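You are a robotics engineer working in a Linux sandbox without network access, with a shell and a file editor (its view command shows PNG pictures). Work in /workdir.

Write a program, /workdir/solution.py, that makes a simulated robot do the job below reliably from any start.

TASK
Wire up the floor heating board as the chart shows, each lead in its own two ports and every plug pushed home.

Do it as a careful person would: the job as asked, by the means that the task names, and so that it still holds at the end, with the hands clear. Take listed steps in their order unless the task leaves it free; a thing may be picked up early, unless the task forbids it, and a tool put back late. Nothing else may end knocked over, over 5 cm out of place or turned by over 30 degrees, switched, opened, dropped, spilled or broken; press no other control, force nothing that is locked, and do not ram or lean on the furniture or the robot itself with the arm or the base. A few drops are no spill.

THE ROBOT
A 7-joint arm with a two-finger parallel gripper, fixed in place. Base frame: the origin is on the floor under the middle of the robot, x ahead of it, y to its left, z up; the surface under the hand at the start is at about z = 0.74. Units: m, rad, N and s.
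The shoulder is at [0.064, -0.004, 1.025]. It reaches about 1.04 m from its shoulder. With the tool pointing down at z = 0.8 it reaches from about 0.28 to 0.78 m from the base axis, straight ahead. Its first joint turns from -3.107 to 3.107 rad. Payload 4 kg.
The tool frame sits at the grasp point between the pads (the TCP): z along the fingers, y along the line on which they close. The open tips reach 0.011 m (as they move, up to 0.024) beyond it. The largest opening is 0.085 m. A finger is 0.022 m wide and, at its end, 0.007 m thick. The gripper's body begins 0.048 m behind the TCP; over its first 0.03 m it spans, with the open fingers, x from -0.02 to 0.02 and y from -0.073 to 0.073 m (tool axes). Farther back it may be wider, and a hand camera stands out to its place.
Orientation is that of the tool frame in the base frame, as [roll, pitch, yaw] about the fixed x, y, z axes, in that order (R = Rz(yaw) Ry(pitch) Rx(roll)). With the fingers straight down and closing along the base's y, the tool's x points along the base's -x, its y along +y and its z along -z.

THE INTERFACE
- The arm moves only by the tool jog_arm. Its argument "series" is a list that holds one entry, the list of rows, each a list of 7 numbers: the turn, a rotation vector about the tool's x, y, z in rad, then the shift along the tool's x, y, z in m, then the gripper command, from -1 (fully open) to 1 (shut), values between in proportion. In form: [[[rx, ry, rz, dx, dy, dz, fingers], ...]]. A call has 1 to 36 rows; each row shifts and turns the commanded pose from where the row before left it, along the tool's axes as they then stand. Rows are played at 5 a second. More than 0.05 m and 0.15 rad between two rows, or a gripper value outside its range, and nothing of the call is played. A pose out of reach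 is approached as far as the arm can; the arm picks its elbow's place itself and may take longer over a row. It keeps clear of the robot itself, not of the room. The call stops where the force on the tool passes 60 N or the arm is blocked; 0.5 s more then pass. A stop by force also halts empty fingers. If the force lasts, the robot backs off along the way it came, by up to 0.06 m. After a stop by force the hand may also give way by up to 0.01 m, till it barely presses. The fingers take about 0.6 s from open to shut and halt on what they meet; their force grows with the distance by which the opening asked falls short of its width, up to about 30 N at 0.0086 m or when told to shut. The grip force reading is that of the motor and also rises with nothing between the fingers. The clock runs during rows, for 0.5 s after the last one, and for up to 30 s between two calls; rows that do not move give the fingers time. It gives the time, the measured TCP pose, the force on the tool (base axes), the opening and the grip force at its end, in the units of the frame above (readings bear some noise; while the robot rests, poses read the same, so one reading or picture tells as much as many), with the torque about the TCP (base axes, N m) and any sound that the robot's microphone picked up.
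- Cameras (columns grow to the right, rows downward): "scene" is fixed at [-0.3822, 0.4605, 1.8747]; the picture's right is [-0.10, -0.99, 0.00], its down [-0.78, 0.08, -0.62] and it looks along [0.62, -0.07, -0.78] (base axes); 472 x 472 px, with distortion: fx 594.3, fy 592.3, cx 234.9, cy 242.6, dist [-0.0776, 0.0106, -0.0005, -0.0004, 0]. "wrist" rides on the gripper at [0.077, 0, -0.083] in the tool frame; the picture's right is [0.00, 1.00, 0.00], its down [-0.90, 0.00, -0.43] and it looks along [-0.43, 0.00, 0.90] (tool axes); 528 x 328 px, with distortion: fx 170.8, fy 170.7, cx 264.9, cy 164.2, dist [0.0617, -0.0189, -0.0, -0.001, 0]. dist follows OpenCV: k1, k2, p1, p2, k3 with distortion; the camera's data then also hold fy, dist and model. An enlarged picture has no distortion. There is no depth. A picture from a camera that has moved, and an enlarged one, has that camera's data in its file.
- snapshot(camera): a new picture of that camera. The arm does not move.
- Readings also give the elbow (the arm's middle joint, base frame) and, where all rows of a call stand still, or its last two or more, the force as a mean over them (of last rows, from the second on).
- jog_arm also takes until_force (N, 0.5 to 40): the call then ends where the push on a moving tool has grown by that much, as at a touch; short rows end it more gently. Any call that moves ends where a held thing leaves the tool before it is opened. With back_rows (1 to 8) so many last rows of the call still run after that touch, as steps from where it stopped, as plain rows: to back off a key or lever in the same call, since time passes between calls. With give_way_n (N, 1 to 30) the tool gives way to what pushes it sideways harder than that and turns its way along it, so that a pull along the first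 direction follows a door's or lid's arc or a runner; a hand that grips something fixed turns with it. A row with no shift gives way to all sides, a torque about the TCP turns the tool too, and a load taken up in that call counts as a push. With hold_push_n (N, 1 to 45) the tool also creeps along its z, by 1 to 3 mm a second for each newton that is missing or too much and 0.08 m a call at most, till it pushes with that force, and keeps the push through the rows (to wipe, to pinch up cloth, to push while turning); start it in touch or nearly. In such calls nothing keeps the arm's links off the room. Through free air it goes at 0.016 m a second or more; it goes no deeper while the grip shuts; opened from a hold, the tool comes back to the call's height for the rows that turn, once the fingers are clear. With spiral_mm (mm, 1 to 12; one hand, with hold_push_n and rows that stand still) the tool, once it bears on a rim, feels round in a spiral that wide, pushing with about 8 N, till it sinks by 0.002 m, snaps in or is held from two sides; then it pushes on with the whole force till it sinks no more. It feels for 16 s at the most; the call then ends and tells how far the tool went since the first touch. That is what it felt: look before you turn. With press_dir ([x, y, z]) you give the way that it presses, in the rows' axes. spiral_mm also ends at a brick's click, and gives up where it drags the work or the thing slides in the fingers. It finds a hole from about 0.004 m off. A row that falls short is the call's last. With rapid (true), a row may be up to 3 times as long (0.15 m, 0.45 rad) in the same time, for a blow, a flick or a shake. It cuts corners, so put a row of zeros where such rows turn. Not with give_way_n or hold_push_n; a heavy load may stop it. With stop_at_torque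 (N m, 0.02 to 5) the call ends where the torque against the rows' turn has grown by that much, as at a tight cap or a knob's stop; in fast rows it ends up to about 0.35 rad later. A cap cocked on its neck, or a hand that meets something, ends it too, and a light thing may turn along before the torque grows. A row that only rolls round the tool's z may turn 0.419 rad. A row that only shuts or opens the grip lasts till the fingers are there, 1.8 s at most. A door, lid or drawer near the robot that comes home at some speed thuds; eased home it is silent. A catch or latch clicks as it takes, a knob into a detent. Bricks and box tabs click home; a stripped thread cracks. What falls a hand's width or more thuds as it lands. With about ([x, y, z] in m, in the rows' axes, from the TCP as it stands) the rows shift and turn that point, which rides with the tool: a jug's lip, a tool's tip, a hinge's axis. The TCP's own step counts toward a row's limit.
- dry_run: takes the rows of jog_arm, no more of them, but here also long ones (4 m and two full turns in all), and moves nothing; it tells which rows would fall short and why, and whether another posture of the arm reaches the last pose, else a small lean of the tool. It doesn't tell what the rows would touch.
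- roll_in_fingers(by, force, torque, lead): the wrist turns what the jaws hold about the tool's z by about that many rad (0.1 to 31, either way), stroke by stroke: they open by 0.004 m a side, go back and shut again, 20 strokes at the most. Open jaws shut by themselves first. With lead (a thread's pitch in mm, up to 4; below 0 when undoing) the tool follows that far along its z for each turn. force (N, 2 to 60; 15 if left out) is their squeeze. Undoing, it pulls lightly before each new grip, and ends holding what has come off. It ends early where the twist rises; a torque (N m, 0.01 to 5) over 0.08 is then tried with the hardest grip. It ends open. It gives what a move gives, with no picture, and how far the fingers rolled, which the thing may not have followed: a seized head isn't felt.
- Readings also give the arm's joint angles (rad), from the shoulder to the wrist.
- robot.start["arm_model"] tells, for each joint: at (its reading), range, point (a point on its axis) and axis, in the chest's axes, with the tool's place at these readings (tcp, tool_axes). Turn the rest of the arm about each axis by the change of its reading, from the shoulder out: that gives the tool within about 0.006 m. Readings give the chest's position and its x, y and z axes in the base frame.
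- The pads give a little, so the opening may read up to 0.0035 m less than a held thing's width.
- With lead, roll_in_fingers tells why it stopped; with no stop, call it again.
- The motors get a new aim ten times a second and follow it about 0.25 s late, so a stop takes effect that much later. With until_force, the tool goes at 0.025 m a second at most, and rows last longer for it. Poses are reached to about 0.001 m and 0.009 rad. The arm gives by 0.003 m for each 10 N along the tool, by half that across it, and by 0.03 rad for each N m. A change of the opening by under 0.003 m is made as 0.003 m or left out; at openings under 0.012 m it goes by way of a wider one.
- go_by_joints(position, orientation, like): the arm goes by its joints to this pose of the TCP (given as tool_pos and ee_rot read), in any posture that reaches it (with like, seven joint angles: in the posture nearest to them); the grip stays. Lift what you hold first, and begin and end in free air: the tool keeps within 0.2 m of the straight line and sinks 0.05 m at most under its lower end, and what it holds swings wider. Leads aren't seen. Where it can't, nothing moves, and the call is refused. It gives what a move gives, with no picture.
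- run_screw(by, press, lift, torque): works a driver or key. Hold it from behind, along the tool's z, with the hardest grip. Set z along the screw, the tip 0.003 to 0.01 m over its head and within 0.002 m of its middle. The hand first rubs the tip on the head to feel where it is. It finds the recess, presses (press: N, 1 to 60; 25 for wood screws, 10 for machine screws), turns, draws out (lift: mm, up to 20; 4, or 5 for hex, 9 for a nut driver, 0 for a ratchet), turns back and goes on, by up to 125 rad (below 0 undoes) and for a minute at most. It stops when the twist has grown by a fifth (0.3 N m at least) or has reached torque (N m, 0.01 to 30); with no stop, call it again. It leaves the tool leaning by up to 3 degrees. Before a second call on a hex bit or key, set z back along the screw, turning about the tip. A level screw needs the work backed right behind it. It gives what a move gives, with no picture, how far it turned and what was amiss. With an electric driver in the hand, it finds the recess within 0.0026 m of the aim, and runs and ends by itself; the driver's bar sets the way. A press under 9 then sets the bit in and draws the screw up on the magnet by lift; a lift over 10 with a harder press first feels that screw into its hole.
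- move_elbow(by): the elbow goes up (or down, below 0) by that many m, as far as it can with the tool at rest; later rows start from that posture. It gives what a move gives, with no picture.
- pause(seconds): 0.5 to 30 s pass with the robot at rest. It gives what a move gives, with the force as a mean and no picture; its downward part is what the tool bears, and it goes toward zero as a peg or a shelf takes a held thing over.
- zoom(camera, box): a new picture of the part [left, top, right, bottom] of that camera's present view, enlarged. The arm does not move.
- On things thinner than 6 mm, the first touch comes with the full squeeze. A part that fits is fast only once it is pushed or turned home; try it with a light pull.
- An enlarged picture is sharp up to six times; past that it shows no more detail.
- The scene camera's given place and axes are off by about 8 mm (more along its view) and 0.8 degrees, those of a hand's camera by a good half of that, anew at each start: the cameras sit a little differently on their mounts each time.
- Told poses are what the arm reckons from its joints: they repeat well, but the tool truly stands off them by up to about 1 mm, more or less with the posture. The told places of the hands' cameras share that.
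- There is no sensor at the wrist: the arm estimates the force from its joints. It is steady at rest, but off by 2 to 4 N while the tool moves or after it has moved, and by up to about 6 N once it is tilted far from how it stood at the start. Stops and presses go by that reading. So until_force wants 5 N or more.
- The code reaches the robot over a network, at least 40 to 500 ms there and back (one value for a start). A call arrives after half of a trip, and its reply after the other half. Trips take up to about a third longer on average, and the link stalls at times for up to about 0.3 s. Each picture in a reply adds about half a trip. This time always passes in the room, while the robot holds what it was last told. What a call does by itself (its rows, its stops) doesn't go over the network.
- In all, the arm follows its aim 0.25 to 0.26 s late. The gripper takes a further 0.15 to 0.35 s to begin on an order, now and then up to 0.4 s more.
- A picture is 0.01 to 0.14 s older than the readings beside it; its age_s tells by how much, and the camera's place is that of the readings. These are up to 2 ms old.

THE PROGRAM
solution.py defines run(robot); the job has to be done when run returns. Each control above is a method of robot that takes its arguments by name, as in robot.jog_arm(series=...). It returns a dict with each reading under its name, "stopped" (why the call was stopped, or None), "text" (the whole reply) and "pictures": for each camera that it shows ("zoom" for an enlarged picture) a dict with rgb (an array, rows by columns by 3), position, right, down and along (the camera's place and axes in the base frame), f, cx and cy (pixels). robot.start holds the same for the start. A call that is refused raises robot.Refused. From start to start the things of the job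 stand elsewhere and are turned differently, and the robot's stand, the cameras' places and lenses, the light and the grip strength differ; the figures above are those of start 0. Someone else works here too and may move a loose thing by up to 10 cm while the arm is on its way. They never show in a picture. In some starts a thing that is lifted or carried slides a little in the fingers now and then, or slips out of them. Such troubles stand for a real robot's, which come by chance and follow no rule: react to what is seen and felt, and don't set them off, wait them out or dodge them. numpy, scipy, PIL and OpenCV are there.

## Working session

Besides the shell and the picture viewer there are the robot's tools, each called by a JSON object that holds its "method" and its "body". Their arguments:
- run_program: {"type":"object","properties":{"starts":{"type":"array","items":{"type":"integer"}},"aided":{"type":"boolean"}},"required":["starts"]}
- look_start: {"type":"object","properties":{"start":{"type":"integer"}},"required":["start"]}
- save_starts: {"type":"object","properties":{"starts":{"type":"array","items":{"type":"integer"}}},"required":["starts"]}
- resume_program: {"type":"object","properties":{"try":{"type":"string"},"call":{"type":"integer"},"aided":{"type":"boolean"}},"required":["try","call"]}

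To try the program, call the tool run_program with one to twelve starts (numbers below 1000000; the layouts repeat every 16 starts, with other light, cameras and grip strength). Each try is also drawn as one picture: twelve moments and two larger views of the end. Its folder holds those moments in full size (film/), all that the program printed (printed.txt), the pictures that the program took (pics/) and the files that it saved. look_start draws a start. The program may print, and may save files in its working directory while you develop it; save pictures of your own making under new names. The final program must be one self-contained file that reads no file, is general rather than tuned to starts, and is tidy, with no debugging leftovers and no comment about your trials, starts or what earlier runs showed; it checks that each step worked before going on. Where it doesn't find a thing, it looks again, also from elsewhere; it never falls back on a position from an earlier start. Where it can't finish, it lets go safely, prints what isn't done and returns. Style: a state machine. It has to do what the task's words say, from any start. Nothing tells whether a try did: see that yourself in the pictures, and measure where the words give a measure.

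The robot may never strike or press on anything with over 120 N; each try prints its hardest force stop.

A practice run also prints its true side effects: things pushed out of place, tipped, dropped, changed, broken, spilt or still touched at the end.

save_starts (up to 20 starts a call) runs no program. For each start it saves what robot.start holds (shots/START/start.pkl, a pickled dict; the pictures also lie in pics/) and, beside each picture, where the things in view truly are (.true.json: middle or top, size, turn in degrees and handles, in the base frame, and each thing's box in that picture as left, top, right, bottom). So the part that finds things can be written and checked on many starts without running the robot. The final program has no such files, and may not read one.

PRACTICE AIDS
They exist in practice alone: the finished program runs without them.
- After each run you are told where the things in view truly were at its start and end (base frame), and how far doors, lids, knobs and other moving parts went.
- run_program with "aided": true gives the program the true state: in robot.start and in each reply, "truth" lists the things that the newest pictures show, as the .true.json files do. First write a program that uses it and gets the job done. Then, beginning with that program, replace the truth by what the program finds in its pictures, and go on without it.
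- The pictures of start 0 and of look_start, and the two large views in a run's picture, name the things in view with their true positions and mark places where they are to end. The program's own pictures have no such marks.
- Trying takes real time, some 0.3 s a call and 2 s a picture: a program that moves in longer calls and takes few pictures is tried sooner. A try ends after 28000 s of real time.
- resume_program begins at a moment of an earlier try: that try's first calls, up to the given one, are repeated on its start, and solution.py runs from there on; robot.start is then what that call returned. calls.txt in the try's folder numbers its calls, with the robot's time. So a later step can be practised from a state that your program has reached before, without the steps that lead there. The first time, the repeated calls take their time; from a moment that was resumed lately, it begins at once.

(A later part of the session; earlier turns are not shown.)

View /workdir/v/end029.png

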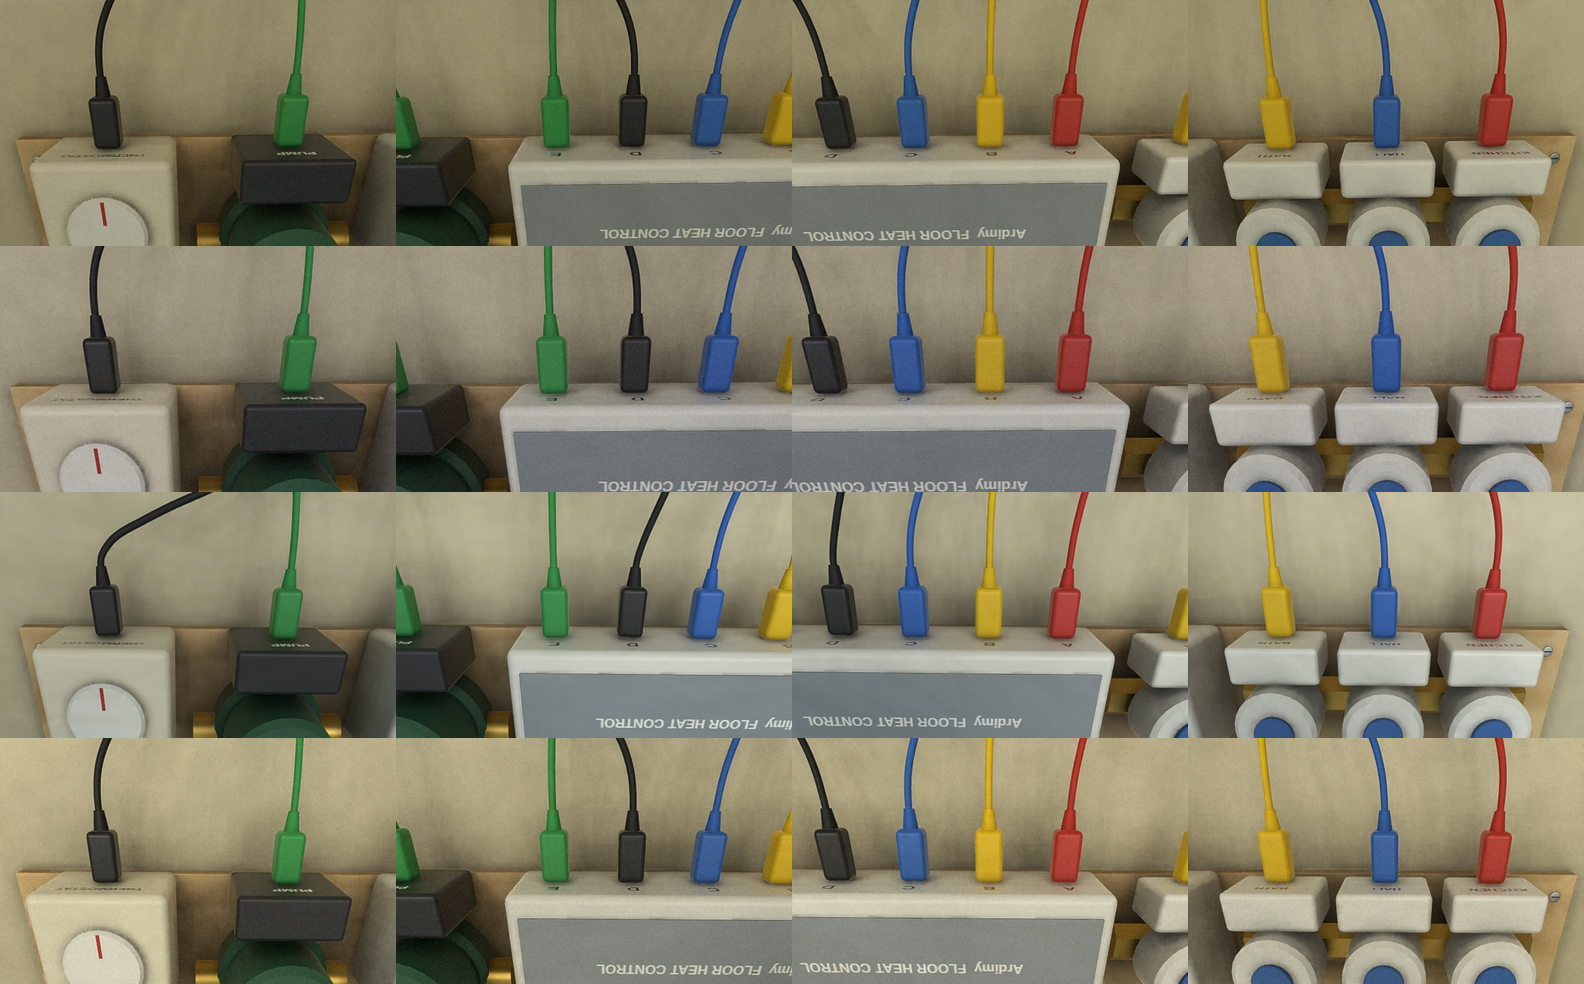

